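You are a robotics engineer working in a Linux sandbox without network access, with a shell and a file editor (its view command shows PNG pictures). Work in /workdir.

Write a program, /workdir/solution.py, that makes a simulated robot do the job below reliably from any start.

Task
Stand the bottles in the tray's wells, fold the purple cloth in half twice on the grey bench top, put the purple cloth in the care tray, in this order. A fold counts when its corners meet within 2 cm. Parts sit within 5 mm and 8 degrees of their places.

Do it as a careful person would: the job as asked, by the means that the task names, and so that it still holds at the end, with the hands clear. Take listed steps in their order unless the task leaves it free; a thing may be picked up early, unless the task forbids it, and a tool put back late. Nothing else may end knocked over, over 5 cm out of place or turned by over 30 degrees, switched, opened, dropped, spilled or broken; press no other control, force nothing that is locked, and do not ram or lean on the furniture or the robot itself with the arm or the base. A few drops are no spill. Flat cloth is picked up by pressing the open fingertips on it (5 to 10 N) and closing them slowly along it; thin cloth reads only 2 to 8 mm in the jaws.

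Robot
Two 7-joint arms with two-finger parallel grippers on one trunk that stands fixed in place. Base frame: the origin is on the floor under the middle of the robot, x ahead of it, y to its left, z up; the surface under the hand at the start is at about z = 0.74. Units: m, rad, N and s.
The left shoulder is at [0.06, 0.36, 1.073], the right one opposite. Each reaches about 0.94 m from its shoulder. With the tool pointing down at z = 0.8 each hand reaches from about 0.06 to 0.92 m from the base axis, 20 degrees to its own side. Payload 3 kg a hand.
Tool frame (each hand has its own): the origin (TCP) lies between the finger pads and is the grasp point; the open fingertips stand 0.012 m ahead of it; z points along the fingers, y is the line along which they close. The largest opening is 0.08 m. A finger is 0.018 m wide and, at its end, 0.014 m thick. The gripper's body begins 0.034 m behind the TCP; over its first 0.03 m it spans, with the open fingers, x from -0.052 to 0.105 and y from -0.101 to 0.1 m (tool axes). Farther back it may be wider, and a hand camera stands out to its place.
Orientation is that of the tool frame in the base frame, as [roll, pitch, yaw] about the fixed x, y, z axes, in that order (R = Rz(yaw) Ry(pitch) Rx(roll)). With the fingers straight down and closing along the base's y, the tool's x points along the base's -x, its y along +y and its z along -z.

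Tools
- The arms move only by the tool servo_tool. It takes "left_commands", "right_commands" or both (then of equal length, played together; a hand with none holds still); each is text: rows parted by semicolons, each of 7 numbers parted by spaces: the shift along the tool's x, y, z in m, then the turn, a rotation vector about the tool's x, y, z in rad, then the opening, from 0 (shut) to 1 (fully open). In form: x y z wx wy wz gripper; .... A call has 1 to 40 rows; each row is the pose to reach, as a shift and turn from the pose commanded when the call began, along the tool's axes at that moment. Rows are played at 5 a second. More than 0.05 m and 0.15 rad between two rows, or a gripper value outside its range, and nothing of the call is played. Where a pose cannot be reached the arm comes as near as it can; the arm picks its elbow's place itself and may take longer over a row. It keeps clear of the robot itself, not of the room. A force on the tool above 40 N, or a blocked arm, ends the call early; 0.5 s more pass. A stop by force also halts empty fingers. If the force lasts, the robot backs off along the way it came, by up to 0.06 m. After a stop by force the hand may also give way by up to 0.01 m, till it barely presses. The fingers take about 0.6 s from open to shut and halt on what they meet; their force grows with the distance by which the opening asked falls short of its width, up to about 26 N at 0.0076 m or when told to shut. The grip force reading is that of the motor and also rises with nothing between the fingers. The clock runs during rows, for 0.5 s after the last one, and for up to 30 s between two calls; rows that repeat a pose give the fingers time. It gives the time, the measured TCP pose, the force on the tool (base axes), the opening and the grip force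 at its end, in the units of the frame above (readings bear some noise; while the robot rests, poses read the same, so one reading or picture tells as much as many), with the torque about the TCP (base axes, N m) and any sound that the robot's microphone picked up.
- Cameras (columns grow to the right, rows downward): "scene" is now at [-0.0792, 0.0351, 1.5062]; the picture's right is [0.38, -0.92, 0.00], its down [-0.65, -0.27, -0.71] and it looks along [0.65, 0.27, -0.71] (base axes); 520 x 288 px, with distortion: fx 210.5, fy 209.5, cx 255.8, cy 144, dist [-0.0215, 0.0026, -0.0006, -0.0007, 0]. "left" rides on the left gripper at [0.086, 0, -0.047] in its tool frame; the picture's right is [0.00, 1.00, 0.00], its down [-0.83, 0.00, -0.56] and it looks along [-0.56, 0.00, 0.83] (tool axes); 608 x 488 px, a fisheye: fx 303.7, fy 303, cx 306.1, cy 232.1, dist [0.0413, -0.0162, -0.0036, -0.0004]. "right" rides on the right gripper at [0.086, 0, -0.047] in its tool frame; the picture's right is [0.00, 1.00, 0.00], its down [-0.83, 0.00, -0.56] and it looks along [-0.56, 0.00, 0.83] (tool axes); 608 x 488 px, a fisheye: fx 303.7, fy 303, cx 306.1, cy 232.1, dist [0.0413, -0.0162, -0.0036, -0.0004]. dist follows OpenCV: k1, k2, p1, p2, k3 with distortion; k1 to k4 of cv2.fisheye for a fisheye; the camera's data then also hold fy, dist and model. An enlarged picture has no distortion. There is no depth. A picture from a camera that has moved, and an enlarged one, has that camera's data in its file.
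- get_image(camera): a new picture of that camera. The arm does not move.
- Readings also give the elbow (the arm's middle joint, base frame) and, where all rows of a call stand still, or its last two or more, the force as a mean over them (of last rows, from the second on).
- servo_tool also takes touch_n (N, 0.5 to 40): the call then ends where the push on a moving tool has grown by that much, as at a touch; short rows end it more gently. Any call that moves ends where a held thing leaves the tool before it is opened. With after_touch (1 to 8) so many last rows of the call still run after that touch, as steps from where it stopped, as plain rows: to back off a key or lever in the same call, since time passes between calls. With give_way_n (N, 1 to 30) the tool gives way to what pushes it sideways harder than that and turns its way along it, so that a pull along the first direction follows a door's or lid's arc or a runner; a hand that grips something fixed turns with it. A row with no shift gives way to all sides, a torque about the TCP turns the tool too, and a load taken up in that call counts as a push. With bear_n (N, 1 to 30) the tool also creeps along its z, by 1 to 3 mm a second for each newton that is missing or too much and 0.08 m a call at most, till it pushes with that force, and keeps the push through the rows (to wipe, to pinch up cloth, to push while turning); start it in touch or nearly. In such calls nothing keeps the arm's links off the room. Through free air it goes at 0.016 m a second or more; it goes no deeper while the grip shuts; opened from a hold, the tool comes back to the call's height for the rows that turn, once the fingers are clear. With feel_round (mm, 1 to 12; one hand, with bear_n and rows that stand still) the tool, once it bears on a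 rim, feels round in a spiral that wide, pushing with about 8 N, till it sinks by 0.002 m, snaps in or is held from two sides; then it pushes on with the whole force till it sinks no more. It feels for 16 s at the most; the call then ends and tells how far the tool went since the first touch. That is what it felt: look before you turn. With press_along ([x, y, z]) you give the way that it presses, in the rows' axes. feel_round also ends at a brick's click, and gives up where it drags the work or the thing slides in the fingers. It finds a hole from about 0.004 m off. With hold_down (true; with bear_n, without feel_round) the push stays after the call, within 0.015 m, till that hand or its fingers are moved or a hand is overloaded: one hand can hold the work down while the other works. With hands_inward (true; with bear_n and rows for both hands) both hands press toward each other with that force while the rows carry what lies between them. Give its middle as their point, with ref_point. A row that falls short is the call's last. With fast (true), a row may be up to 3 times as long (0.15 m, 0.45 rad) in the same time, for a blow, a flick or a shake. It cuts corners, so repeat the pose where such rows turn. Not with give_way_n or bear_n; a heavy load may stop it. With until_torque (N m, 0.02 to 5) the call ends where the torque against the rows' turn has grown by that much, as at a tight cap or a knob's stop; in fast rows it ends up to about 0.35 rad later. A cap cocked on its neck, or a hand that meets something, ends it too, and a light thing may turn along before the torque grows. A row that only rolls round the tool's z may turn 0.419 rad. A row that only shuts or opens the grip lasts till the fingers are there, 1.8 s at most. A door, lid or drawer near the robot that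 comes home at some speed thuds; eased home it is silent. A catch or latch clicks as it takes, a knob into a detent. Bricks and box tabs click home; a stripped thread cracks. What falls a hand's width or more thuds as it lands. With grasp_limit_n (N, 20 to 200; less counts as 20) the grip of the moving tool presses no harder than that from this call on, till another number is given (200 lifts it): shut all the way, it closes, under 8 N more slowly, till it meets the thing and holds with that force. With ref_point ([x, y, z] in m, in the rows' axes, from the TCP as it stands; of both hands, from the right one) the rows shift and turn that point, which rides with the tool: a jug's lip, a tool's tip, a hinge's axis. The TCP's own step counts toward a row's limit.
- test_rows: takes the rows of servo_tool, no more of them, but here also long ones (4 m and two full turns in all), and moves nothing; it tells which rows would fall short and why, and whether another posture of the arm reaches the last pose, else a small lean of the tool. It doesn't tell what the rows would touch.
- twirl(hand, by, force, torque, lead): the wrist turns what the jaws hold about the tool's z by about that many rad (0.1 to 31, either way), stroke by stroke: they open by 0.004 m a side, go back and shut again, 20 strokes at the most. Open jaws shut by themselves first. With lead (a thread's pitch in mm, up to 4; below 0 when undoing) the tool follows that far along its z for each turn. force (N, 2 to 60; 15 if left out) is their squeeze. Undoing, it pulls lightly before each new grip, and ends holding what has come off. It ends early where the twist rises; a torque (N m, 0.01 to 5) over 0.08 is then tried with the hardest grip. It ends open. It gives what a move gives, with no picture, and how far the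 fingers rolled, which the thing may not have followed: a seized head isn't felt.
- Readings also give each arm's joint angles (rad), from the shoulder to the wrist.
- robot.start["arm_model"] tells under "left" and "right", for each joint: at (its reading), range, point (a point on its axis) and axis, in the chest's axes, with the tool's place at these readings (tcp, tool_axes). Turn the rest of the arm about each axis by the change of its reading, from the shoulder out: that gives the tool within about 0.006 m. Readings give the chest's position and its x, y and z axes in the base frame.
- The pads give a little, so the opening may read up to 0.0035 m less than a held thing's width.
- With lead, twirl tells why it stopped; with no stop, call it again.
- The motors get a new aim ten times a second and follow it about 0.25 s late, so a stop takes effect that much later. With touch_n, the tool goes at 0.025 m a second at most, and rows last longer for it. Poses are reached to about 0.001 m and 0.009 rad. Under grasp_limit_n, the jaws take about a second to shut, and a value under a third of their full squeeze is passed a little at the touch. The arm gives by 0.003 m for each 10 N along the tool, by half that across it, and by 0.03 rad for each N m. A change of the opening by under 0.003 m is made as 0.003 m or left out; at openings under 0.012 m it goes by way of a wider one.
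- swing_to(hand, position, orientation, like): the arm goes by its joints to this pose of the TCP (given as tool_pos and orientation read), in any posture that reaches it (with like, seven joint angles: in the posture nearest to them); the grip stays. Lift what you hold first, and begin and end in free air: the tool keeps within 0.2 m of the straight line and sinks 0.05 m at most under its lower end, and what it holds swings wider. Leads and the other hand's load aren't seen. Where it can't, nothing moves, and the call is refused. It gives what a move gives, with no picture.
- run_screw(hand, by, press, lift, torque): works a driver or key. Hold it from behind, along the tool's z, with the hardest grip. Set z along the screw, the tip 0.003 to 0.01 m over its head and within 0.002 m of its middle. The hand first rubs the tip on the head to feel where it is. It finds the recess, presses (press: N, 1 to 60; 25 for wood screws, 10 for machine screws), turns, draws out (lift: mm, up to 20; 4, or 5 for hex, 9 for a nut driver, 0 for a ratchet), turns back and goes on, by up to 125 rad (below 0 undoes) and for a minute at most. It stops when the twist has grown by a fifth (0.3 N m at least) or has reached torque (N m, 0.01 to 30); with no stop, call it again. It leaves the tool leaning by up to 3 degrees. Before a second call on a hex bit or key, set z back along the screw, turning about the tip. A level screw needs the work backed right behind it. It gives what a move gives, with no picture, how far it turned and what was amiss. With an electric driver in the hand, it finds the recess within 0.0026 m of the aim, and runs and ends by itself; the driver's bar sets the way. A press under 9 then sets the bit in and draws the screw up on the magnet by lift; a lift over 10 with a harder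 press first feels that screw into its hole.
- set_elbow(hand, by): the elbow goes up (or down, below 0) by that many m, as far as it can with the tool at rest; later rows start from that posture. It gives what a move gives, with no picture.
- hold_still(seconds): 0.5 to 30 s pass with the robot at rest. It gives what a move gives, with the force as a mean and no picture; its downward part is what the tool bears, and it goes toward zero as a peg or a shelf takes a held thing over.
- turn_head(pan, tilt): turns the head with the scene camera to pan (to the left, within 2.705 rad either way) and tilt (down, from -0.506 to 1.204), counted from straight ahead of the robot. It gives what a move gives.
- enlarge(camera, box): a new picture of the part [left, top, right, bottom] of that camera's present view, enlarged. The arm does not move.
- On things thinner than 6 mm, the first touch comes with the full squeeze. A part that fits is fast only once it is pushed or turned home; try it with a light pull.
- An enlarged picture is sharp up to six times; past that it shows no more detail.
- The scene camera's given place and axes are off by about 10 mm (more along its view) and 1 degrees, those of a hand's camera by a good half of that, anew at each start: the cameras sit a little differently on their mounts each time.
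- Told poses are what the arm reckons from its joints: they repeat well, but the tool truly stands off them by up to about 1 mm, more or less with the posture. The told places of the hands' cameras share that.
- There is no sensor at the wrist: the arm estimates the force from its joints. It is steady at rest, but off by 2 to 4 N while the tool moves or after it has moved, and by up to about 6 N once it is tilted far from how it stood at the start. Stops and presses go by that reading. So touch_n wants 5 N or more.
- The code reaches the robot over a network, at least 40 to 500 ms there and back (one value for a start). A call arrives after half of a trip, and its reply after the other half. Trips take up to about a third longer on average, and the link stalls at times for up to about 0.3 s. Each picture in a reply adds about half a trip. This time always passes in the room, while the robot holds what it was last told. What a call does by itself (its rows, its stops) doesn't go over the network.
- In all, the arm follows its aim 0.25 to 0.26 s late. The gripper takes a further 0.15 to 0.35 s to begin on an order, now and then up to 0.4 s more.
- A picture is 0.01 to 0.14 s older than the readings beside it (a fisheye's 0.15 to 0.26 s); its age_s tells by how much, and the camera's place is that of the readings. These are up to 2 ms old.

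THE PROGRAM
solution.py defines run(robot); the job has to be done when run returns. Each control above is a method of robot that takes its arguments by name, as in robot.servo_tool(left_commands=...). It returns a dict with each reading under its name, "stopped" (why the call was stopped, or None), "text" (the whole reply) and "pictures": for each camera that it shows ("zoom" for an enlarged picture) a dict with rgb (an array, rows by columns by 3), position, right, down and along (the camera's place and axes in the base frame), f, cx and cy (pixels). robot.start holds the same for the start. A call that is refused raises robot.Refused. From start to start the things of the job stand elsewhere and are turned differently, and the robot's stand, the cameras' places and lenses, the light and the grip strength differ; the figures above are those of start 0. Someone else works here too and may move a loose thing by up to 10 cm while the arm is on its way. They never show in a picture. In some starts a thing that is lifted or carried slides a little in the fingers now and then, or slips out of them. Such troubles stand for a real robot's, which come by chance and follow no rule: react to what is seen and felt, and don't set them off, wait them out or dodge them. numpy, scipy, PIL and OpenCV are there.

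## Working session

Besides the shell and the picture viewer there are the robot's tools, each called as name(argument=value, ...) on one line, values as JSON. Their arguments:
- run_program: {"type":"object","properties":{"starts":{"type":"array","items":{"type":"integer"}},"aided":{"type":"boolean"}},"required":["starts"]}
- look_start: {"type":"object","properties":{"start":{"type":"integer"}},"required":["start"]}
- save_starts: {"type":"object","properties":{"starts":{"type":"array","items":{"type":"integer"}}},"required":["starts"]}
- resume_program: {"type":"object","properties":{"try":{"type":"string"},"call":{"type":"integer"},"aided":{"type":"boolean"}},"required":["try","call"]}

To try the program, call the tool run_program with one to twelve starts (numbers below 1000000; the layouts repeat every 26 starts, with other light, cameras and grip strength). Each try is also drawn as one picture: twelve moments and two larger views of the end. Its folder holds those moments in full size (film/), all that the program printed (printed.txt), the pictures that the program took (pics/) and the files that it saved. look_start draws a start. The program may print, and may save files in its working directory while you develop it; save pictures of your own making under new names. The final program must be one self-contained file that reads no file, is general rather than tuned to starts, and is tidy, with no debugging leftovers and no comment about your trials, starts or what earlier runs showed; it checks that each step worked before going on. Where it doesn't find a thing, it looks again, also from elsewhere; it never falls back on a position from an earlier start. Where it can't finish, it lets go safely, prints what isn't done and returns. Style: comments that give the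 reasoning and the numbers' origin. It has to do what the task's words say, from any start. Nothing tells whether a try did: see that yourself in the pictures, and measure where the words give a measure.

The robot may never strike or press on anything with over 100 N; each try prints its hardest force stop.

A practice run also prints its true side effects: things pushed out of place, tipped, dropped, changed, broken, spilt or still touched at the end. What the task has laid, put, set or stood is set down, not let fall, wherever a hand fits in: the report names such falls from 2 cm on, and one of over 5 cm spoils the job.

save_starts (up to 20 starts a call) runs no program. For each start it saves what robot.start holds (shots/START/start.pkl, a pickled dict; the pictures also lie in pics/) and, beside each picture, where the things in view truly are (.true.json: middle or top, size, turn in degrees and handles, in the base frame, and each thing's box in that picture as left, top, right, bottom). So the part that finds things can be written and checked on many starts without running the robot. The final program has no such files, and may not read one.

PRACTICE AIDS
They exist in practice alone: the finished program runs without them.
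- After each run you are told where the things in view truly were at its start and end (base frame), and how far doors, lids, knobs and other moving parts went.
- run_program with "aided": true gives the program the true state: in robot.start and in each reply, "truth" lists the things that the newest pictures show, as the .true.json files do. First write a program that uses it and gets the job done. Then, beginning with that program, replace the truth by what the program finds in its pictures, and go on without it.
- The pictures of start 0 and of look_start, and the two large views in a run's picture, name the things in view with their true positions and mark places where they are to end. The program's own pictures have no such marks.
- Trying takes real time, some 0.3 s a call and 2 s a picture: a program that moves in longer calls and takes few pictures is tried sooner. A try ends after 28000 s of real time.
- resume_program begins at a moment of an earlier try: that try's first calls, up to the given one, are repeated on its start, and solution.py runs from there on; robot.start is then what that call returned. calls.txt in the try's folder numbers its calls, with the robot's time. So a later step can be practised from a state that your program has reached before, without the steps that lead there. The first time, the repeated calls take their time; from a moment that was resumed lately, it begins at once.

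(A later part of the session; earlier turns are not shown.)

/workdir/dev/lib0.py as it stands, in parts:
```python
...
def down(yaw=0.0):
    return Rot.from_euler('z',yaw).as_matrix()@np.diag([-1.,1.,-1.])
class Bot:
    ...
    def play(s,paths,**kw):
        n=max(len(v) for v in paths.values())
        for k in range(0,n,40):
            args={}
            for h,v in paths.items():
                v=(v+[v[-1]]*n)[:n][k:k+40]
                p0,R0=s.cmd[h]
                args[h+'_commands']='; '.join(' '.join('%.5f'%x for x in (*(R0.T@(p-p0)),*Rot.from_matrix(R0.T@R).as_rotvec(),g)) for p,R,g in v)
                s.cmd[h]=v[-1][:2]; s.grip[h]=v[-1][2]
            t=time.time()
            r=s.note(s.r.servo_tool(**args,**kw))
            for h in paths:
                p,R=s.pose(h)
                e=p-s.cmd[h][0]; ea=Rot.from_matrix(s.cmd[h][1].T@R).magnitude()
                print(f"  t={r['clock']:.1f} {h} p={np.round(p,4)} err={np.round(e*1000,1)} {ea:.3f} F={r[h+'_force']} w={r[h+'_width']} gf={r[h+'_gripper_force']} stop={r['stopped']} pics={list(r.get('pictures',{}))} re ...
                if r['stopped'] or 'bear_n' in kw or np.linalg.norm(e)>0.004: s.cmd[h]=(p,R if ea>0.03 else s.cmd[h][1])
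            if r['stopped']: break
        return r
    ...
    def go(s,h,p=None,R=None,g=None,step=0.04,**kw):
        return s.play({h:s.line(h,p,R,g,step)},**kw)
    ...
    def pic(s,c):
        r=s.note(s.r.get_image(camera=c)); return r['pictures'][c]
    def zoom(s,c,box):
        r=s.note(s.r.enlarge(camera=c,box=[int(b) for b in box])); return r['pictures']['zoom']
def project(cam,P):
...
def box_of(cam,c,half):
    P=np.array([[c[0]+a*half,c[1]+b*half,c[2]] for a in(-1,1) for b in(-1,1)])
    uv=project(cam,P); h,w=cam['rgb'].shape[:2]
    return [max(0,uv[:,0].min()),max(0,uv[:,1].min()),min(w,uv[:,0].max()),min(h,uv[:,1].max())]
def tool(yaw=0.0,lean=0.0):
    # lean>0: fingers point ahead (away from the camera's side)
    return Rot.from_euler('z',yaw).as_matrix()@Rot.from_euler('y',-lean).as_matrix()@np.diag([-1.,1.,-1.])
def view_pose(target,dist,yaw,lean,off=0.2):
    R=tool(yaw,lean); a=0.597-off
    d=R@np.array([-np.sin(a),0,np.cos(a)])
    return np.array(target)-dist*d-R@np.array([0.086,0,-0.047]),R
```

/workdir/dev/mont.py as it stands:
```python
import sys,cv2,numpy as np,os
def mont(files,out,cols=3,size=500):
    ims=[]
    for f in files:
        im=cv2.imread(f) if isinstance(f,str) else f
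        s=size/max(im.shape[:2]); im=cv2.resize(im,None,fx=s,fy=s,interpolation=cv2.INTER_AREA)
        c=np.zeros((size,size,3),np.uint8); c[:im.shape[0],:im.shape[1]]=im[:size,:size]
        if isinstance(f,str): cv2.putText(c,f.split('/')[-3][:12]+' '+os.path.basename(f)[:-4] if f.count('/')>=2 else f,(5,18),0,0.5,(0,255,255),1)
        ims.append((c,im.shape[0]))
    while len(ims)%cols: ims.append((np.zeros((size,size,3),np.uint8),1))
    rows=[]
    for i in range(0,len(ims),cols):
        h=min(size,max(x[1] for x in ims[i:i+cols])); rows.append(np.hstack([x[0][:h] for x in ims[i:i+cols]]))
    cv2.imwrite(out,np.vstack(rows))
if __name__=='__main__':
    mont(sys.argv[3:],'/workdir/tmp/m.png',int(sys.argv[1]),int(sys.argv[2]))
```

run_program(starts=[4,10,15], aided=true)

```text
start 4: the program ran to its end; ended at 29 s after 35 calls; force stops 0; side effects: none; picture: runs/005_start4/film.png
truly, at the start (base frame, m): care tray middle [0.582, 0.48, 0.755], turned 46.0 degrees; polish bottle middle [0.729, -0.015, 0.795], turned -20.0 degrees; cleaner bottle middle [0.568, -0.065, 0.789], turned -22.0 degrees; oil bottle middle [0.543, 0.0, 0.783], turned -48.0 degrees; purple cloth middle [0.604, 0.191, 0.754], its own corners [[0.493, 0.191, 0.741], [0.535, 0.116, 0.741], [0.644, 0.181, 0.743], [0.65, 0.269, 0.741]], 27% lying open; grey bench top top [0.699, -0.367, 0.74], turned -90.0 degrees; tray top [0.602, 0.461, 0.745], turned 46.0 degrees; red plug middle [0.481, -0.125, 0.746], turned -90.0 degrees; red lead middle [0.581, -0.145, 0.743]; red plug middle [0.481, -0.165, 0.746], turned -90.0 degrees; yellow plug middle [0.481, -0.21, 0.746], turned -90.0 degrees; yellow lead middle [0.58, -0.23, 0.743]; yellow plug middle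 [0.481, -0.25, 0.746], turned -90.0 degrees; orange plug middle [0.48, -0.36, 0.746], turned -180.0 degrees; orange plug middle [0.44, -0.36, 0.746], turned -180.0 degrees
truly, at the end (base frame, m): care tray middle [0.582, 0.48, 0.755], turned 46.0 degrees; polish bottle middle [0.729, -0.015, 0.795], turned -20.0 degrees; cleaner bottle middle [0.568, -0.065, 0.789], turned -22.0 degrees; oil bottle middle [0.543, 0.0, 0.783], turned -48.0 degrees; purple cloth middle [0.604, 0.191, 0.754], its own corners [[0.493, 0.191, 0.741], [0.535, 0.116, 0.741], [0.644, 0.181, 0.743], [0.65, 0.269, 0.741]], 27% lying open; grey bench top top [0.699, -0.367, 0.74], turned -90.0 degrees; tray top [0.602, 0.461, 0.745], turned 46.0 degrees; red plug middle [0.481, -0.125, 0.746], turned -90.0 degrees; red plug middle [0.481, -0.165, 0.746], turned -90.0 degrees; red lead middle [0.581, -0.145, 0.743]; yellow plug middle [0.481, -0.21, 0.746], turned -90.0 degrees; yellow plug middle [0.481, -0.25, 0.746], turned -90.0 degrees; yellow lead middle [0.58, -0.23, 0.743]; orange plug middle [0.44, -0.36, 0.746], turned -180.0 degrees; orange plug middle [0.48, -0.36, 0.746], turned -180.0 degrees
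48, -0.36, 0.746], 'size': [0.012, 0.012, 0.049], 'yaw': -180.0, 'tilt': 90, 'foot_top_z': [0.74, 0.752]}], 'pictures': {}}
{'stopped': None, 'text': 'every row is in reach', 'every row is in reach': '', 'truth': [{'name': 'care tray', 'centre': [0.582, 0.48, 0.755], 'size': [0.22, 0.276, 0.03], 'yaw': 46.0, 'tilt': 0, 'foot_top_z': [0.74, 0.77]}, {'name': 'polish bottle', 'centre': [0.729, -0.015, 0.795], 'size': [0.04, 0.04, 0.11], 'yaw': -20.0, 'tilt': 0, 'foot_top_z': [0.74, 0.85]}, {'name': 'cleaner bottle', 'centre': [0.568, -0.065, 0.789], 'size': [0.033, 0.033, 0.098], 'yaw': -22.0, 'tilt': 0, 'foot_top_z': [0.74, 0.838]}, {'name': 'oil bottle', 'centre': [0.543, 0.0, 0.783], 'size': [0.026, 0.026, 0.086], 'yaw': -48.0, 'tilt': 0, 'foot_top_z': [0.74, 0.826]}, {'name': 'purple cloth', 'centre': [0.604, 0.191, 0.754], 'corners': [[0.493, 0.191, 0.741], [0.535, 0.116, 0.741], [0.707, 0.174, 0.747], [0.601, 0.291, 0.751]], 'top_z': 0.785, 'own_corners': [[0.493, 0.191, 0.741], [0.535, 0.116, 0.741], [0.644, 0.181, 0.743], [0.65, 0.269, 0.741]], 'lies_open': 0.27}, {'name': 'grey bench top', 'top': [0.699, -0.367, 0.74], 'size': [1.996, 0.688], 'yaw': -90.0}, {'name': 'tray', 'top': [0.602, 0.461, 0.745], 'size': [0.21, 0.21], 'yaw': 46.0}, {'name': 'red plug', 'centre': [0.481, -0.125, 0.746], 'size': [0.012, 0.012, 0.049], 'yaw': -90.0, 'tilt': 90, 'foot_top_z': [0.74, 0.752]}, {'name': 'red plug', 'centre': [0.481, -0.165, 0.746], 'size': [0.012, 0.012, 0.049], 'yaw': -90.0, 'tilt': 90, 'foot_top_z': [0.74, 0.752]}, {'name': 'red lead', 'centre': [0.581, -0.145, 0.743], 'corners': [[0.504, -0.125, 0.746], [0.504, -0.165, 0.746], [0.64, -0.164, 0.742], [0.644, -0.129, 0.742]], 'top_z': 0.746}, {'name': 'yellow plug', 'centre': [0.481, -0.21, 0.746], 'size': [0.012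, 0.012, 0.049], 'yaw': -90.0, 'tilt': 90, 'foot_top_z': [0.74, 0.752]}, {'name': 'yellow plug', 'centre': [0.481, -0.25, 0.746], 'size': [0.012, 0.012, 0.049], 'yaw': -90.0, 'tilt': 90, 'foot_top_z': [0.74, 0.752]}, {'name': 'yellow lead', 'centre': [0.58, -0.23, 0.743], 'corners': [[0.504, -0.21, 0.746], [0.504, -0.25, 0.746], [0.64, -0.242, 0.742], [0.64, -0.211, 0.742]], 'top_z': 0.746}, {'name': 'orange plug', 'centre': [0.44, -0.36, 0.746], 'size': [0.012, 0.012, 0.049], 'yaw': -180.0, 'tilt': 90, 'foot_top_z': [0.74, 0.752]}, {'name': 'orange plug', 'centre': [0.48, -0.36, 0.746], 'size': [0.012, 0.012, 0.049], 'yaw': -180.0, 'tilt': 90, 'foot_top_z': [0.74, 0.752]}], 'pictures': {}}

start 10: the program ran to its end; ended at 29 s after 35 calls; force stops 0; side effects: none; picture: runs/005_start10/film.png
truly, at the start (base frame, m): care tray middle [0.622, 0.476, 0.755], turned 178.0 degrees; polish bottle middle [0.69, -0.098, 0.795], turned -179.0 degrees; cleaner bottle middle [0.478, -0.072, 0.789], turned -130.0 degrees; oil bottle middle [0.843, 0.002, 0.783], turned -165.0 degrees; purple cloth middle [0.621, 0.142, 0.758], its own corners [[0.54, 0.174, 0.742], [0.549, 0.081, 0.744], [0.678, 0.146, 0.762], [0.614, 0.243, 0.741]], 23% lying open; tray top [0.622, 0.504, 0.745], turned 178.0 degrees; red plug middle [0.531, -0.225, 0.746], turned -90.0 degrees; red lead middle [0.631, -0.245, 0.743]; red plug middle [0.531, -0.265, 0.746], turned -90.0 degrees; yellow plug middle [0.531, -0.31, 0.746], turned -90.0 degrees; yellow lead middle [0.63, -0.33, 0.743]; yellow plug middle [0.531, -0.35, 0.746], turned -90.0 degrees; orange plug middle [0.53, -0.461, 0.746], turned -180.0 degrees; orange plug middle [0.49, -0.461, 0.746], turned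 180.0 degrees
truly, at the end (base frame, m): care tray middle [0.622, 0.476, 0.755], turned 178.0 degrees; polish bottle middle [0.69, -0.098, 0.795], turned -179.0 degrees; cleaner bottle middle [0.478, -0.072, 0.789], turned -130.0 degrees; oil bottle middle [0.843, 0.002, 0.783], turned -165.0 degrees; purple cloth middle [0.621, 0.142, 0.758], its own corners [[0.54, 0.174, 0.742], [0.549, 0.081, 0.744], [0.678, 0.146, 0.762], [0.614, 0.243, 0.741]], 23% lying open; grey bench top top [0.749, -0.467, 0.74], turned -90.0 degrees; tray top [0.622, 0.504, 0.745], turned 178.0 degrees; red lead middle [0.631, -0.245, 0.743]; red plug middle [0.531, -0.225, 0.746], turned -90.0 degrees; red plug middle [0.531, -0.265, 0.746], turned -90.0 degrees; yellow lead middle [0.63, -0.33, 0.743]; tape tray middle [0.27, 0.624, 0.757], turned 0.0 degrees; yellow plug middle [0.531, -0.31, 0.746], turned -90.0 degrees
ers': [[0.554, -0.31, 0.746], [0.554, -0.35, 0.746], [0.69, -0.342, 0.742], [0.69, -0.312, 0.742]], 'top_z': 0.746}, {'name': 'tape tray', 'centre': [0.27, 0.624, 0.757], 'size': [0.15, 0.07, 0.035], 'yaw': 0.0, 'tilt': 0, 'foot_top_z': [0.74, 0.775]}, {'name': 'yellow plug', 'centre': [0.531, -0.31, 0.746], 'size': [0.012, 0.012, 0.049], 'yaw': -90.0, 'tilt': 90, 'foot_top_z': [0.74, 0.752]}], 'pictures': {}}
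{'stopped': None, 'text': 'every row is in reach', 'every row is in reach': '', 'truth': [{'name': 'care tray', 'centre': [0.622, 0.476, 0.755], 'size': [0.22, 0.276, 0.03], 'yaw': 178.0, 'tilt': 0, 'foot_top_z': [0.74, 0.77]}, {'name': 'polish bottle', 'centre': [0.69, -0.098, 0.795], 'size': [0.04, 0.04, 0.11], 'yaw': -179.0, 'tilt': 0, 'foot_top_z': [0.74, 0.85]}, {'name': 'cleaner bottle', 'centre': [0.478, -0.072, 0.789], 'size': [0.033, 0.033, 0.098], 'yaw': -130.0, 'tilt': 0, 'foot_top_z': [0.74, 0.838]}, {'name': 'oil bottle', 'centre': [0.843, 0.002, 0.783], 'size': [0.026, 0.026, 0.086], 'yaw': -165.0, 'tilt': 0, 'foot_top_z': [0.74, 0.826]}, {'name': 'purple cloth', 'centre': [0.621, 0.142, 0.758], 'corners': [[0.54, 0.174, 0.742], [0.549, 0.081, 0.744], [0.693, 0.073, 0.741], [0.686, 0.228, 0.741]], 'top_z': 0.793, 'own_corners': [[0.54, 0.174, 0.742], [0.549, 0.081, 0.744], [0.678, 0.146, 0.762], [0.614, 0.243, 0.741]], 'lies_open': 0.23}, {'name': 'grey bench top', 'top': [0.749, -0.467, 0.74], 'size': [1.996, 0.688], 'yaw': -90.0}, {'name': 'tray', 'top': [0.622, 0.504, 0.745], 'size': [0.21, 0.21], 'yaw': 178.0}, {'name': 'red lead', 'centre': [0.631, -0.245, 0.743], 'corners': [[0.554, -0.225, 0.746], [0.554, -0.265, 0.746], [0.69, -0.264, 0.742], [0.694, -0.229, 0.742]], 'top_z': 0.746}, {'name': 'red plug', 'centre': [0.531, -0.225, 0.746], 'size': [0.012, 0.012, 0.049], 'yaw': -90.0, 'tilt': 90, 'foot_top_z': [0.74, 0.752]}, {'name': 'red plug', 'centre': [0.531, -0.265, 0.746], 'size': [0.012, 0.012, 0.049], 'yaw': -90.0, 'tilt': 90, 'foot_top_z': [0.74, 0.752]}, {'name': 'yellow lead', 'centre': [0.63, -0.33, 0.743], 'corners': [[0.554, -0.31, 0.746], [0.554, -0.35, 0.746], [0.69, -0.342, 0.742], [0.69, -0.312, 0.742]], 'top_z': 0.746}, {'name': 'tape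 tray', 'centre': [0.27, 0.624, 0.757], 'size': [0.15, 0.07, 0.035], 'yaw': 0.0, 'tilt': 0, 'foot_top_z': [0.74, 0.775]}, {'name': 'yellow plug', 'centre': [0.531, -0.31, 0.746], 'size': [0.012, 0.012, 0.049], 'yaw': -90.0, 'tilt': 90, 'foot_top_z': [0.74, 0.752]}], 'pictures': {}}

start 15: the program ran to its end; ended at 33 s after 35 calls; force stops 0; side effects: none; picture: runs/005_start15/film.png
truly, at the start (base frame, m): care tray middle [0.596, 0.356, 0.755], turned 113.0 degrees; polish bottle middle [0.49, -0.051, 0.795], turned -71.0 degrees; cleaner bottle middle [0.793, 0.027, 0.789], turned 133.0 degrees; oil bottle middle [0.691, -0.169, 0.783], turned 3.0 degrees; purple cloth middle [0.554, 0.091, 0.754], its own corners [[0.443, 0.091, 0.741], [0.485, 0.016, 0.741], [0.594, 0.081, 0.743], [0.6, 0.169, 0.741]], 27% lying open; tray top [0.622, 0.367, 0.745], turned 113.0 degrees; red lead middle [0.531, -0.245, 0.743]; red plug middle [0.431, -0.225, 0.746], turned -90.0 degrees; red plug middle [0.431, -0.265, 0.746], turned -90.0 degrees; yellow lead middle [0.53, -0.33, 0.743]; yellow plug middle [0.431, -0.31, 0.746], turned -90.0 degrees; yellow plug middle [0.431, -0.35, 0.746], turned -90.0 degrees; orange plug middle [0.43, -0.46, 0.746], turned -180.0 degrees; orange plug middle [0.39, -0.46, 0.746], turned -180.0 degrees
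truly, at the end (base frame, m): care tray middle [0.596, 0.356, 0.755], turned 113.0 degrees; polish bottle middle [0.49, -0.051, 0.795], turned -71.0 degrees; cleaner bottle middle [0.793, 0.027, 0.789], turned 133.0 degrees; oil bottle middle [0.691, -0.169, 0.783], turned 3.0 degrees; purple cloth middle [0.554, 0.091, 0.754], its own corners [[0.443, 0.091, 0.741], [0.485, 0.016, 0.741], [0.594, 0.081, 0.743], [0.6, 0.169, 0.741]], 27% lying open; grey bench top top [0.649, -0.467, 0.74], turned -90.0 degrees; tray top [0.622, 0.367, 0.745], turned 113.0 degrees; red lead middle [0.531, -0.245, 0.743]; red plug middle [0.431, -0.225, 0.746], turned -90.0 degrees; yellow lead middle [0.53, -0.33, 0.743]; red plug middle [0.431, -0.265, 0.746], turned -90.0 degrees; yellow plug middle [0.431, -0.31, 0.746], turned -90.0 degrees; yellow plug middle [0.431, -0.35, 0.746], turned -90.0 degrees; orange plug middle [0.43, -0.46, 0.746], turned -180.0 degrees; orange plug middle [0.39, -0.46, 0.746], turned -180.0 degrees; modular synthesizer middle [0.57, -0.535, 0.772], turned -90.0 degrees
every row is in reach', 'every row is in reach': '', 'truth': [{'name': 'care tray', 'centre': [0.596, 0.356, 0.755], 'size': [0.22, 0.276, 0.03], 'yaw': 113.0, 'tilt': 0, 'foot_top_z': [0.74, 0.77]}, {'name': 'polish bottle', 'centre': [0.49, -0.051, 0.795], 'size': [0.04, 0.04, 0.11], 'yaw': -71.0, 'tilt': 0, 'foot_top_z': [0.74, 0.85]}, {'name': 'cleaner bottle', 'centre': [0.793, 0.027, 0.789], 'size': [0.033, 0.033, 0.098], 'yaw': 133.0, 'tilt': 0, 'foot_top_z': [0.74, 0.838]}, {'name': 'oil bottle', 'centre': [0.691, -0.169, 0.783], 'size': [0.026, 0.026, 0.086], 'yaw': 3.0, 'tilt': 0, 'foot_top_z': [0.74, 0.826]}, {'name': 'purple cloth', 'centre': [0.554, 0.091, 0.754], 'corners':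 [[0.443, 0.091, 0.741], [0.485, 0.016, 0.741], [0.657, 0.074, 0.747], [0.551, 0.191, 0.751]], 'top_z': 0.785, 'own_corners': [[0.443, 0.091, 0.741], [0.485, 0.016, 0.741], [0.594, 0.081, 0.743], [0.6, 0.169, 0.741]], 'lies_open': 0.27}, {'name': 'grey bench top', 'top': [0.649, -0.467, 0.74], 'size': [1.996, 0.688], 'yaw': -90.0}, {'name': 'tray', 'top': [0.622, 0.367, 0.745], 'size': [0.21, 0.21], 'yaw': 113.0}, {'name': 'red lead', 'centre': [0.531, -0.245, 0.743], 'corners': [[0.454, -0.225, 0.746], [0.454, -0.265, 0.746], [0.591, -0.264, 0.742], [0.594, -0.229, 0.742]], 'top_z': 0.746}, {'name': 'red plug', 'centre': [0.431, -0.225, 0.746], 'size': [0.012, 0.012, 0.049], 'yaw': -90.0, 'tilt': 90, 'foot_top_z': [0.74, 0.752]}, {'name': 'yellow lead', 'centre': [0.53, -0.33, 0.743], 'corners': [[0.454, -0.31, 0.746], [0.454, -0.35, 0.746], [0.59, -0.342, 0.742], [0.59, -0.311, 0.742]], 'top_z': 0.746}, {'name': 'red plug', 'centre': [0.431, -0.265, 0.746], 'size': [0.012, 0.012, 0.049], 'yaw': -90.0, 'tilt': 90, 'foot_top_z': [0.74, 0.752]}, {'name': 'yellow plug', 'centre': [0.431, -0.31, 0.746], 'size': [0.012, 0.012, 0.049], 'yaw': -90.0, 'tilt': 90, 'foot_top_z': [0.74, 0.752]}, {'name': 'yellow plug', 'centre': [0.431, -0.35, 0.746], 'size': [0.012, 0.012, 0.049], 'yaw': -90.0, 'tilt': 90, 'foot_top_z': [0.74, 0.752]}, {'name': 'orange plug', 'centre': [0.43, -0.46, 0.746], 'size': [0.012, 0.012, 0.049], 'yaw': -180.0, 'tilt': 90, 'foot_top_z': [0.74, 0.752]}, {'name': 'orange plug', 'centre': [0.39, -0.46, 0.746], 'size': [0.012, 0.012, 0.049], 'yaw': -180.0, 'tilt': 90, 'foot_top_z': [0.74, 0.752]}, {'name': 'modular synthesizer', 'centre': [0.57, -0.535, 0.772], 'size': [0.3, 0.134, 0.064], 'yaw': -90.0, 'tilt': 0, 'foot_top_z': [0.74, 0.804]}], 'pictures': {}}
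```

```bash
cd /workdir; ls runs runs/*start10 runs/*start10/pics | tr '\n' ' '; cut -c1-900 runs/*start10/printed.txt
```

```text
runs: 003_start1 004_start4 005_start10 005_start15 005_start4  runs/005_start10: calls.txt film film.png pics printed.txt solution.py truth.pkl  runs/005_start10/pics: 000_left.json 000_left.png 000_right.json 000_right.png 000_scene.json 000_scene.png 001_left.json 001_left.png 002_right.json 002_right.png 003_scene.json 003_scene.png 006_left.json 006_left.png 007_zoom.json 007_zoom.png 010_left.json 010_left.png 011_zoom.json 011_zoom.png 013_left.json 013_left.png 014_zoom.json 014_zoom.png 017_left.json 017_left.png 018_zoom.json 018_zoom.png 022_right.json 022_right.png 023_zoom.json 023_zoom.png 025_right.json 025_right.png 026_zoom.json 026_zoom.png 028_right.json 028_right.png 029_zoom.json 029_zoom.png 032_right.json 032_right.png 033_zoom.json 033_zoom.png 035_right.json 035_right.png 036_zoom.json 036_zoom.png   t=2.0 right p=[ 0.4501 -0.2998  1.05  ] err=[0.1 0.2 0. ] 0.005 F=[1.1, 0.3, -1.9] w=0.08 gf=0.0 stop=None pics=[] real=0.8
  t=4.0 left p=[0.6706 0.4761 1.0108] err=[-0.6  0.1 -0.2] 0.004 F=[-4.3, 2.0, -0.7] w=0.08 gf=0.0 stop=None pics=[] real=0.9
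  t=6.7 left p=[0.6064 0.4367 1.012 ] err=[-0.5 -0.5 -0.3] 0.003 F=[-1.1, 0.9, -0.6] w=0.08 gf=0.1 stop=None pics=[] real=1.1
  t=11.0 left p=[0.628  0.4607 0.9864] err=[ 0.1 -0.2  0.4] 0.005 F=[-2.7, 0.9, 0.0] w=0.08 gf=0.0 stop=None pics=[] real=2.0
  t=13.9 left p=[0.4867 0.476  1.0112] err=[-0.3  0.  -0.4] 0.005 F=[0.0, 1.4, -1.4] w=0.08 gf=0.1 stop=None pics=[] real=1.5
  t=15.2 left p=[0.4493 0.4998 1.0994] err=[-0.7 -0.2 -0.6] 0.005 F=[-2.0, 1.6, -2.4] w=0.08 gf=0.0 stop=None pics=[] real=0.6
  t=19.0 right p=[0.5175 0.3144 1.0801] err=[-0.3  0.6 -0.5] 0.007 F=[-1.0, -0.1, 1.5] w=0.08 gf=0.1 stop=None pics=[] real=1.8
  t=20.1 right p=[0.5174 0.3316 1.0923] err=[  -2.1 -112.7  -76.8] 0.657 F=[-0.7, 0.1, 1.1] w=0.08 gf=0.0 stop=None pics=[] real=0.6
  t=23.6 right p=[ 0.591  -0.0982  0.9519] err=[-1.6 -0.2  0.9] 0.005 F=[-2.9, -0.4, 0.5] w=0.08 gf=0.0 stop=None pics=[] real=1.8
  t=25.5 right p=[ 0.3801 -0.0726  0.946 ] err=[-0.5 -0.6  1. ] 0.006 F=[-2.4, -0.7, -0.8] w=0.08 gf=0.0 stop=None pics=[] real=1.6
  t=28.2 right p=[0.7446 0.001  0.9407] err=[-1.  -1.   1.7] 0.004 F=[-2.7, -0.6, -0.5] w=0.08 gf=0.0 stop=None pics=[] real=1.3
right hand would fall short: row 1 (row 1: the arm is stretched; short by 0.461 m and 0.0 rad; no clear posture reaches the last pose from here)
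{'stopped': None, 'text': 'right hand would fall short: row 1 (row 1: the arm is stretched; short by 0.461 m and 0.0 rad; no clear posture reaches the last pose from here)', 'right hand would fall short': 'row 1 (row 1: the arm is stretched; short by 0.461 m and 0.0 rad; no clear posture reaches the last pose from here)', 'truth': [{'name': 'care tray', 'centre': [0.622, 0.476, 0.755], 'size': [0.22, 0.276, 0.03], 'yaw': 178.0, 'tilt': 0, 'foot_top_z': [0.74, 0.77]}, {'name': 'polish bottle', 'centre': [0.69, -0.098, 0.795], 'size': [0.04, 0.04, 0.11], 'yaw': -179.0, 'tilt': 0, 'foot_top_z': [0.74, 0.85]}, {'name': 'cleaner bottle', 'centre': [0.478, -0.072, 0.789], 'size': [0.033, 0.033, 0.098], 'yaw': -130.0, 'tilt': 0, 'foot_top_z': [0.74, 0.838]}, {'name': 'oil bottle', 'centre': [0.843, 0.002, 0.783], 'size': [0.026, 0.026, 0.086], 'yaw': -165.0, 'tilt': 0, 'foot_top_z': [0.74, 0.82
{'stopped': None, 'text': 'every row is in reach', 'every row is in reach': '', 'truth': [{'name': 'care tray', 'centre': [0.622, 0.476, 0.755], 'size': [0.22, 0.276, 0.03], 'yaw': 178.0, 'tilt': 0, 'foot_top_z': [0.74, 0.77]}, {'name': 'polish bottle', 'centre': [0.69, -0.098, 0.795], 'size': [0.04, 0.04, 0.11], 'yaw': -179.0, 'tilt': 0, 'foot_top_z': [0.74, 0.85]}, {'name': 'cleaner bottle', 'centre': [0.478, -0.072, 0.789], 'size': [0.033, 0.033, 0.098], 'yaw': -130.0, 'tilt': 0, 'foot_top_z': [0.74, 0.838]}, {'name': 'oil bottle', 'centre': [0.843, 0.002, 0.783], 'size': [0.026, 0.026, 0.086], 'yaw': -165.0, 'tilt': 0, 'foot_top_z': [0.74, 0.826]}, {'name': 'purple cloth', 'centre': [0.621, 0.142, 0.758], 'corners': [[0.54, 0.174, 0.742], [0.549, 0.081, 0.744], [0.693, 0.073, 0.741], [0.686, 0.228, 0.741]], 'top_z': 0.793, 'own_corners': [[0.54, 0.174, 0.742], [0.549, 0.081, 0.744],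 
```

```bash
cd /workdir; python3 dev/mont.py 3 560 runs/005_start10/pics/{007_zoom,011_zoom,018_zoom,029_zoom,033_zoom,036_zoom}.png; cat runs/005_start10/pics/007_zoom.json
```

```text
{"position": [0.6066, 0.4779, 1.0841], "right": [0.0018, 1.0, 0.0017], "down": [0.9703, -0.0021, 0.242], "along": [0.242, 0.0013, -0.9703], "f": 540.9, "cx": 307.9, "cy": 446.6, "age_s": 0.162}
```

View /workdir/tmp/m.png

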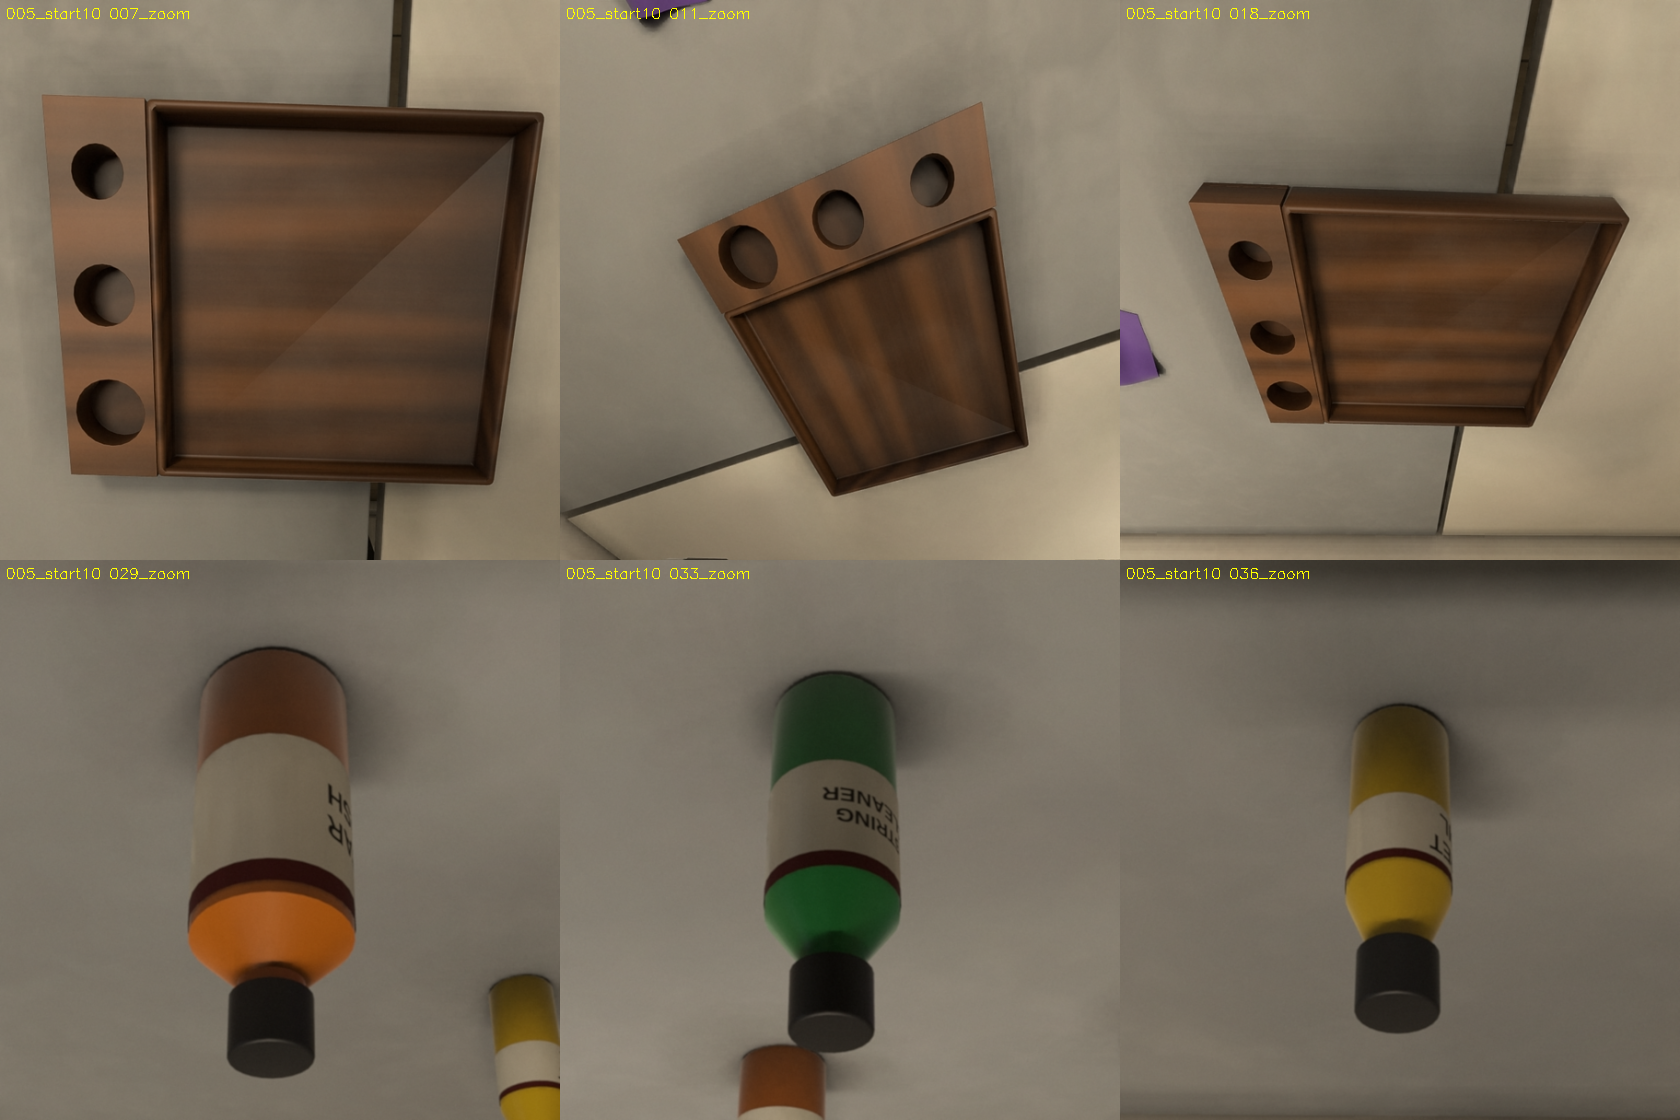

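```bash
cd /workdir; cat > dev/geo.py <<'E'
import json,glob,pickle
import numpy as np, cv2
from scipy.spatial.transform import Rotation as Rot
from scipy.optimize import least_squares
from scipy import ndimage
from lib0 import project
def load(f):
    c=json.load(open(f[:-4]+'.json'))
    for k in ('position','right','down','along','dist'):
        if k in c: c[k]=np.array(c[k],float)
    c['rgb']=cv2.imread(f)[:,:,::-1].copy(); return c
def fix(cam,x):
    A=np.stack([cam['right'],cam['down'],cam['along']],1); B=A@Rot.from_rotvec(x[3:6]).as_matrix()
    c=dict(cam,position=cam['position']+A@x[:3],right=B[:,0],down=B[:,1],along=B[:,2])
    if len(x)>6: c['f']=cam['f']*(1+x[6])
    return c
def tw(t,P):
    c,s=np.cos(t[2]),np.sin(t[2]); P=np.asarray(P,float)
    return np.stack([t[0]+c*P[...,0]-s*P[...,1],t[1]+s*P[...,0]+c*P[...,1],P[...,2]],-1)
def outline(t,cam):
    out=[];nn=[]
    H=np.array([0.11,0.138])
    for ax in (0,1):
        for sg in (-1,1):
            n=np.zeros(3);n[ax]=sg
            u=np.linspace(-0.92,0.92,30)
            P=np.zeros((30,3));P[:,ax]=sg*H[ax];P[:,1-ax]=u*H[1-ax]
            w=tw(t,P[15]); nw=tw(t,P[15]+n)-w
            facing=(cam['position']-w)[:2]@nw[:2]>0
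            P[:,2]=0.74 if facing else 0.77
            out.append(P); nn.append(np.tile(np.cross(n,[0,0,1]),(30,1)))
    return np.vstack(out),np.vstack(nn)
def edges(t,cam,reach):
    P,T=outline(t,cam); uv=project(cam,tw(t,P)); d=project(cam,tw(t,P+0.002*T))-uv
    n=np.stack([-d[:,1],d[:,0]],1); n/=np.linalg.norm(n,axis=1)[:,None]
    n*=np.sign(((uv-project(cam,[t[0],t[1],0.755]))*n).sum(1))[:,None]
    f=cv2.GaussianBlur(cam['rgb'].astype(np.float32),(0,0),0.8)+4
    W=np.log(f[...,0]**2/f[...,1]/f[...,2])
    s=np.arange(-reach,reach+.01,0.25); Q=uv[:,None]+s[None,:,None]*n[:,None]
    v=ndimage.map_coordinates(W,[Q[...,1],Q[...,0]],order=1,cval=np.nan)
    g=-ndimage.gaussian_filter1d(v,3,axis=1,order=1)
    ok=np.isfinite(g).all(1); g=np.nan_to_num(g); k=g.argmax(1)
    L=ndimage.map_coordinates(f[...,2],[Q[...,1],Q[...,0]],order=1)
    gl=ndimage.gaussian_filter1d(L,2,axis=1,order=1); gl[np.abs(s[None]-s[k][:,None])>2]=-9; k2=gl.argmax(1)
    ok&=g.max(1)>0.015
    return P[ok],(uv+s[k2][:,None]*n)[ok],n[ok]
if __name__=='__main__':
  for run in sorted(glob.glob('../runs/005_*')):
    T=pickle.load(open(run+'/truth.pkl','rb')); tt=T['care tray']
    zs=sorted(glob.glob(run+'/pics/*zoom.png')); cams=[load(f) for f in zs[:5]]; hand=[0,0,0,0,1]
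    t0=np.array([*tt['centre'][:2],np.radians(tt['yaw'])])
    for N in (6,7):
      x=np.r_[t0,np.zeros(2*N)]
      for reach in (25,8,4):
        E=[edges(x[:3],fix(c,x[3+N*h:3+N*h+N]),reach) for c,h in zip(cams,hand)]
        def res(x):
            r=[((project(fix(c,x[3+N*h:3+N*h+N]),tw(x[:3],P))-q)*n).sum(1) for c,h,(P,q,n) in zip(cams,hand,E)]
            return np.concatenate(r+[x[3:]/0.01])
        sol=least_squares(res,x,loss='cauchy',f_scale=reach/6,x_scale=0.001); x=sol.x
      print(run,'dt',np.round((x[:3]-t0)*1000,1),'L',np.round(x[3:3+N]*1000,1),'R',np.round(x[3+N:]*1000,1),'res',np.median(np.abs(sol.fun)).round(2),len(sol.fun))
      if N==6: x6=x
    x=x6
    c=fix(cams[0],x[3:9]); g=np.arange(-0.15,0.15,0.0005); X,Y=np.meshgrid(g,g)
    uv=project(c,tw(x[:3],np.stack([X,Y,0*X+0.77],-1))).astype(np.float32)
    im=cv2.remap(c['rgb'],uv[...,0],uv[...,1],cv2.INTER_LINEAR)
    cv2.imwrite('../tmp/rect_%s.png'%run[-2:],im[...,::-1])
    pickle.dump(x,open(run+'/cal.pkl','wb'))
E
cd dev; python3 geo.py; cd ..; python3 - <<'E'
import cv2,numpy as np,glob
ims=[]
for f in sorted(glob.glob('tmp/rect_*.png')):
    im=cv2.imread(f)[430:600,60:540]; im=cv2.resize(im,None,fx=3,fy=3,interpolation=cv2.INTER_CUBIC); im=cv2.convertScaleAbs(im,alpha=2)
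    for x,r in((-0.072,0.0225),(0,0.019),(0.072,0.0155)):
      for sg in (1,):
        c=(int(((sg*x+0.15)/0.0005-60+.5)*3),int(((0.11+0.15)/0.0005-430+.5)*3)); cv2.circle(im,c,int(r/0.0005*3),(0,255,0),1)
    ims.append(im)
cv2.imwrite('tmp/m.png',np.vstack(ims[:2]))
E
```

```text
../runs/005_start10 dt [  0.1   0.6 -47.1] L [  1.4   2.    9.6   0.1 -25.8  46.1] R [ 20.5   0.9   0.2   3.4 -52.   28.1] res 0.22 610
../runs/005_start10 dt [ -0.    0.5 -46.5] L [  1.1   2.1  11.7   1.3 -25.   45.6  -7.8] R [ 18.5  -1.3   8.6  -0.4 -48.6  27.8 -21.9] res 0.25 612
../runs/005_start15 dt [0.9 0.4 4.1] L [  1.8   4.4 -13.2   4.8   1.3   4. ] R [ -4.6  -3.2  -2.6 -12.3   1.3  11.1] res 0.35 612
../runs/005_start15 dt [0.9 0.3 7.6] L [  1.    4.1  -8.8   4.9   4.7   0.8 -15.4] R [ -5.9  -2.9  -3.8 -11.6   4.4   9.    2.9] res 0.3 614
../runs/005_start4 dt [ -0.4   0.1 -22.1] L [-3.4  8.2 -0.3 -3.5 -0.4 11.5] R [ 14.2  -5.8  -5.2 -11.7 -24.7  -2. ] res 0.42 604
../runs/005_start4 dt [ -0.4  -0.1 -19.2] L [ -4.4   8.3   3.8  -2.7   2.5   8.7 -14.4] R [ 12.8  -6.5 -14.8 -13.5 -21.4  -2.1  23.8] res 0.32 606
```

View /workdir/tmp/m.png

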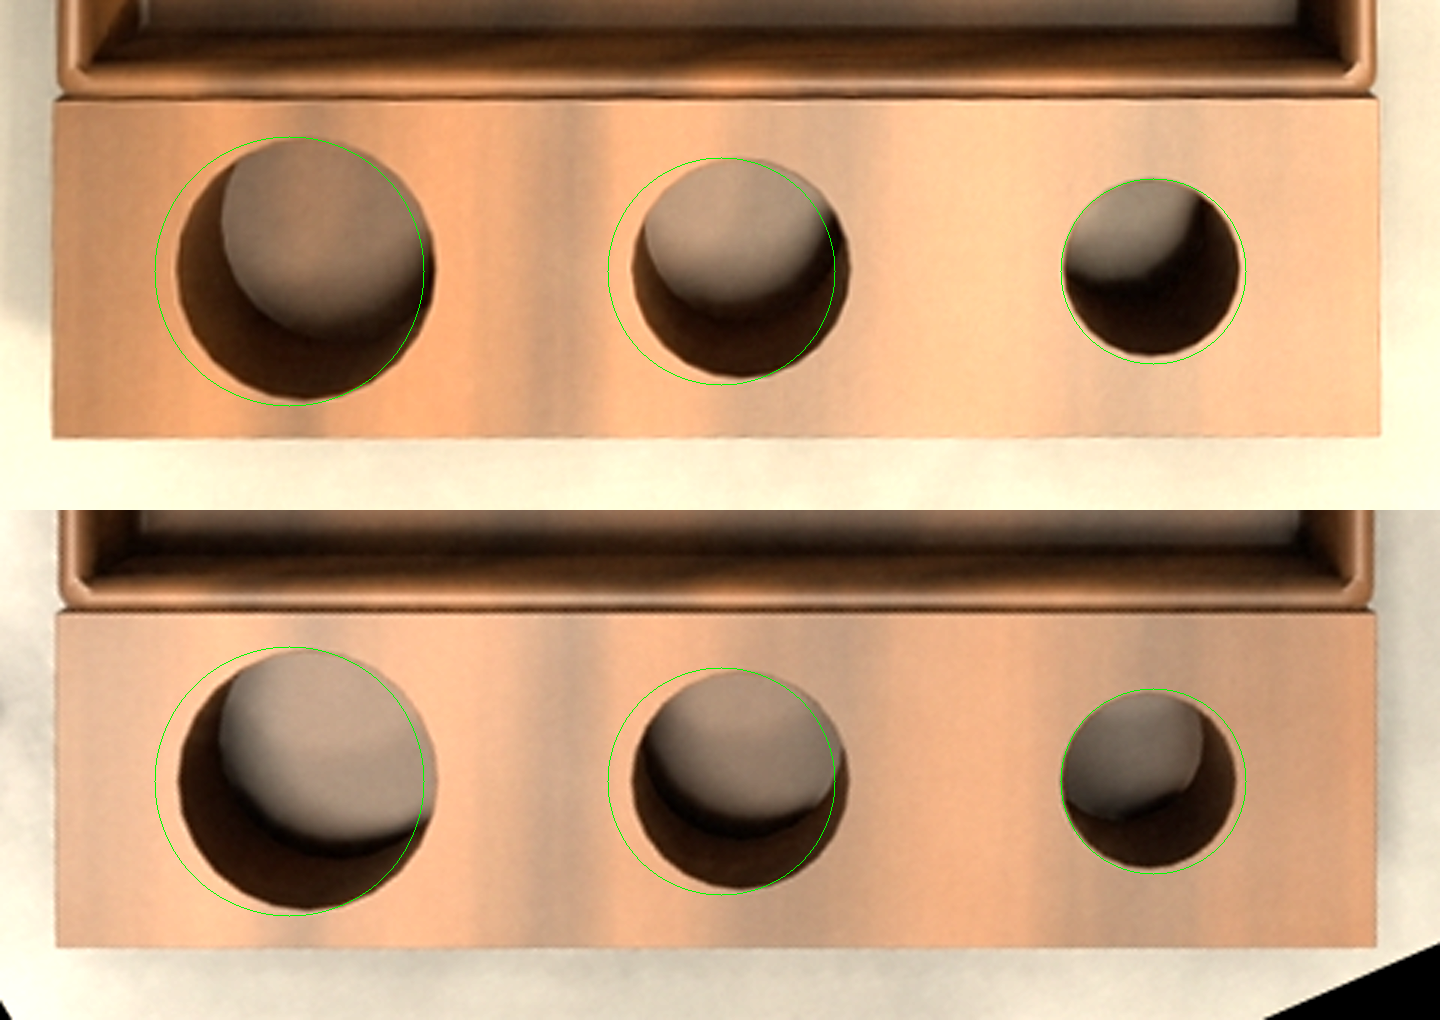

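```bash
cd /workdir; sed -i 's/^                print(f"  t=/                log(f"  t=/' dev/lib0.py; cat >> dev/lib0.py <<'E'
def log(*a):
    with open('log.txt','a') as f: print(*a,file=f)
E
cat > dev/e3.py <<'E'
def run(robot):
    b=Bot(robot); V=[]
    for c in ('left','right','scene'): b.pic(c)
    pickle.dump(b.truth,open('truth.pkl','wb'))
    t=b.truth['care tray']; c=np.array(t['centre'])
    b.go('right',[0.45,-0.3,1.05],down(0))
    for yaw,lean,dist,sh in [(0,-0.35,0.33,0),(0.9,0,0.33,0),(0,0.15,0.33,0.17),(-1.5,-0.1,0.33,0),(0,0.1,0.33,-0.2)]:
        b.go('left',*view_pose(c+[0,sh,0],dist,yaw,lean))
        p=b.pic('left'); V.append(('left',p,b.zoom('left',box_of(p,c,0.16))))
    b.go('left',[0.45,0.5,1.1],down(0))
    for pos,yaw,lean in [([0.5,0.05,1.05],1.5,0.1),([0.5,0.0,1.03],0,-0.1),([0.5,-0.2,1.03],0.6,0.0)]:
        b.go('right',pos,tool(yaw,lean))
        p=b.pic('right'); V.append(('right',p,b.zoom('right',box_of(p,c,0.16))))
    pickle.dump(V,open('views.pkl','wb'))
E
cat dev/lib0.py dev/e3.py > solution.py
```

```text
(no output)
```

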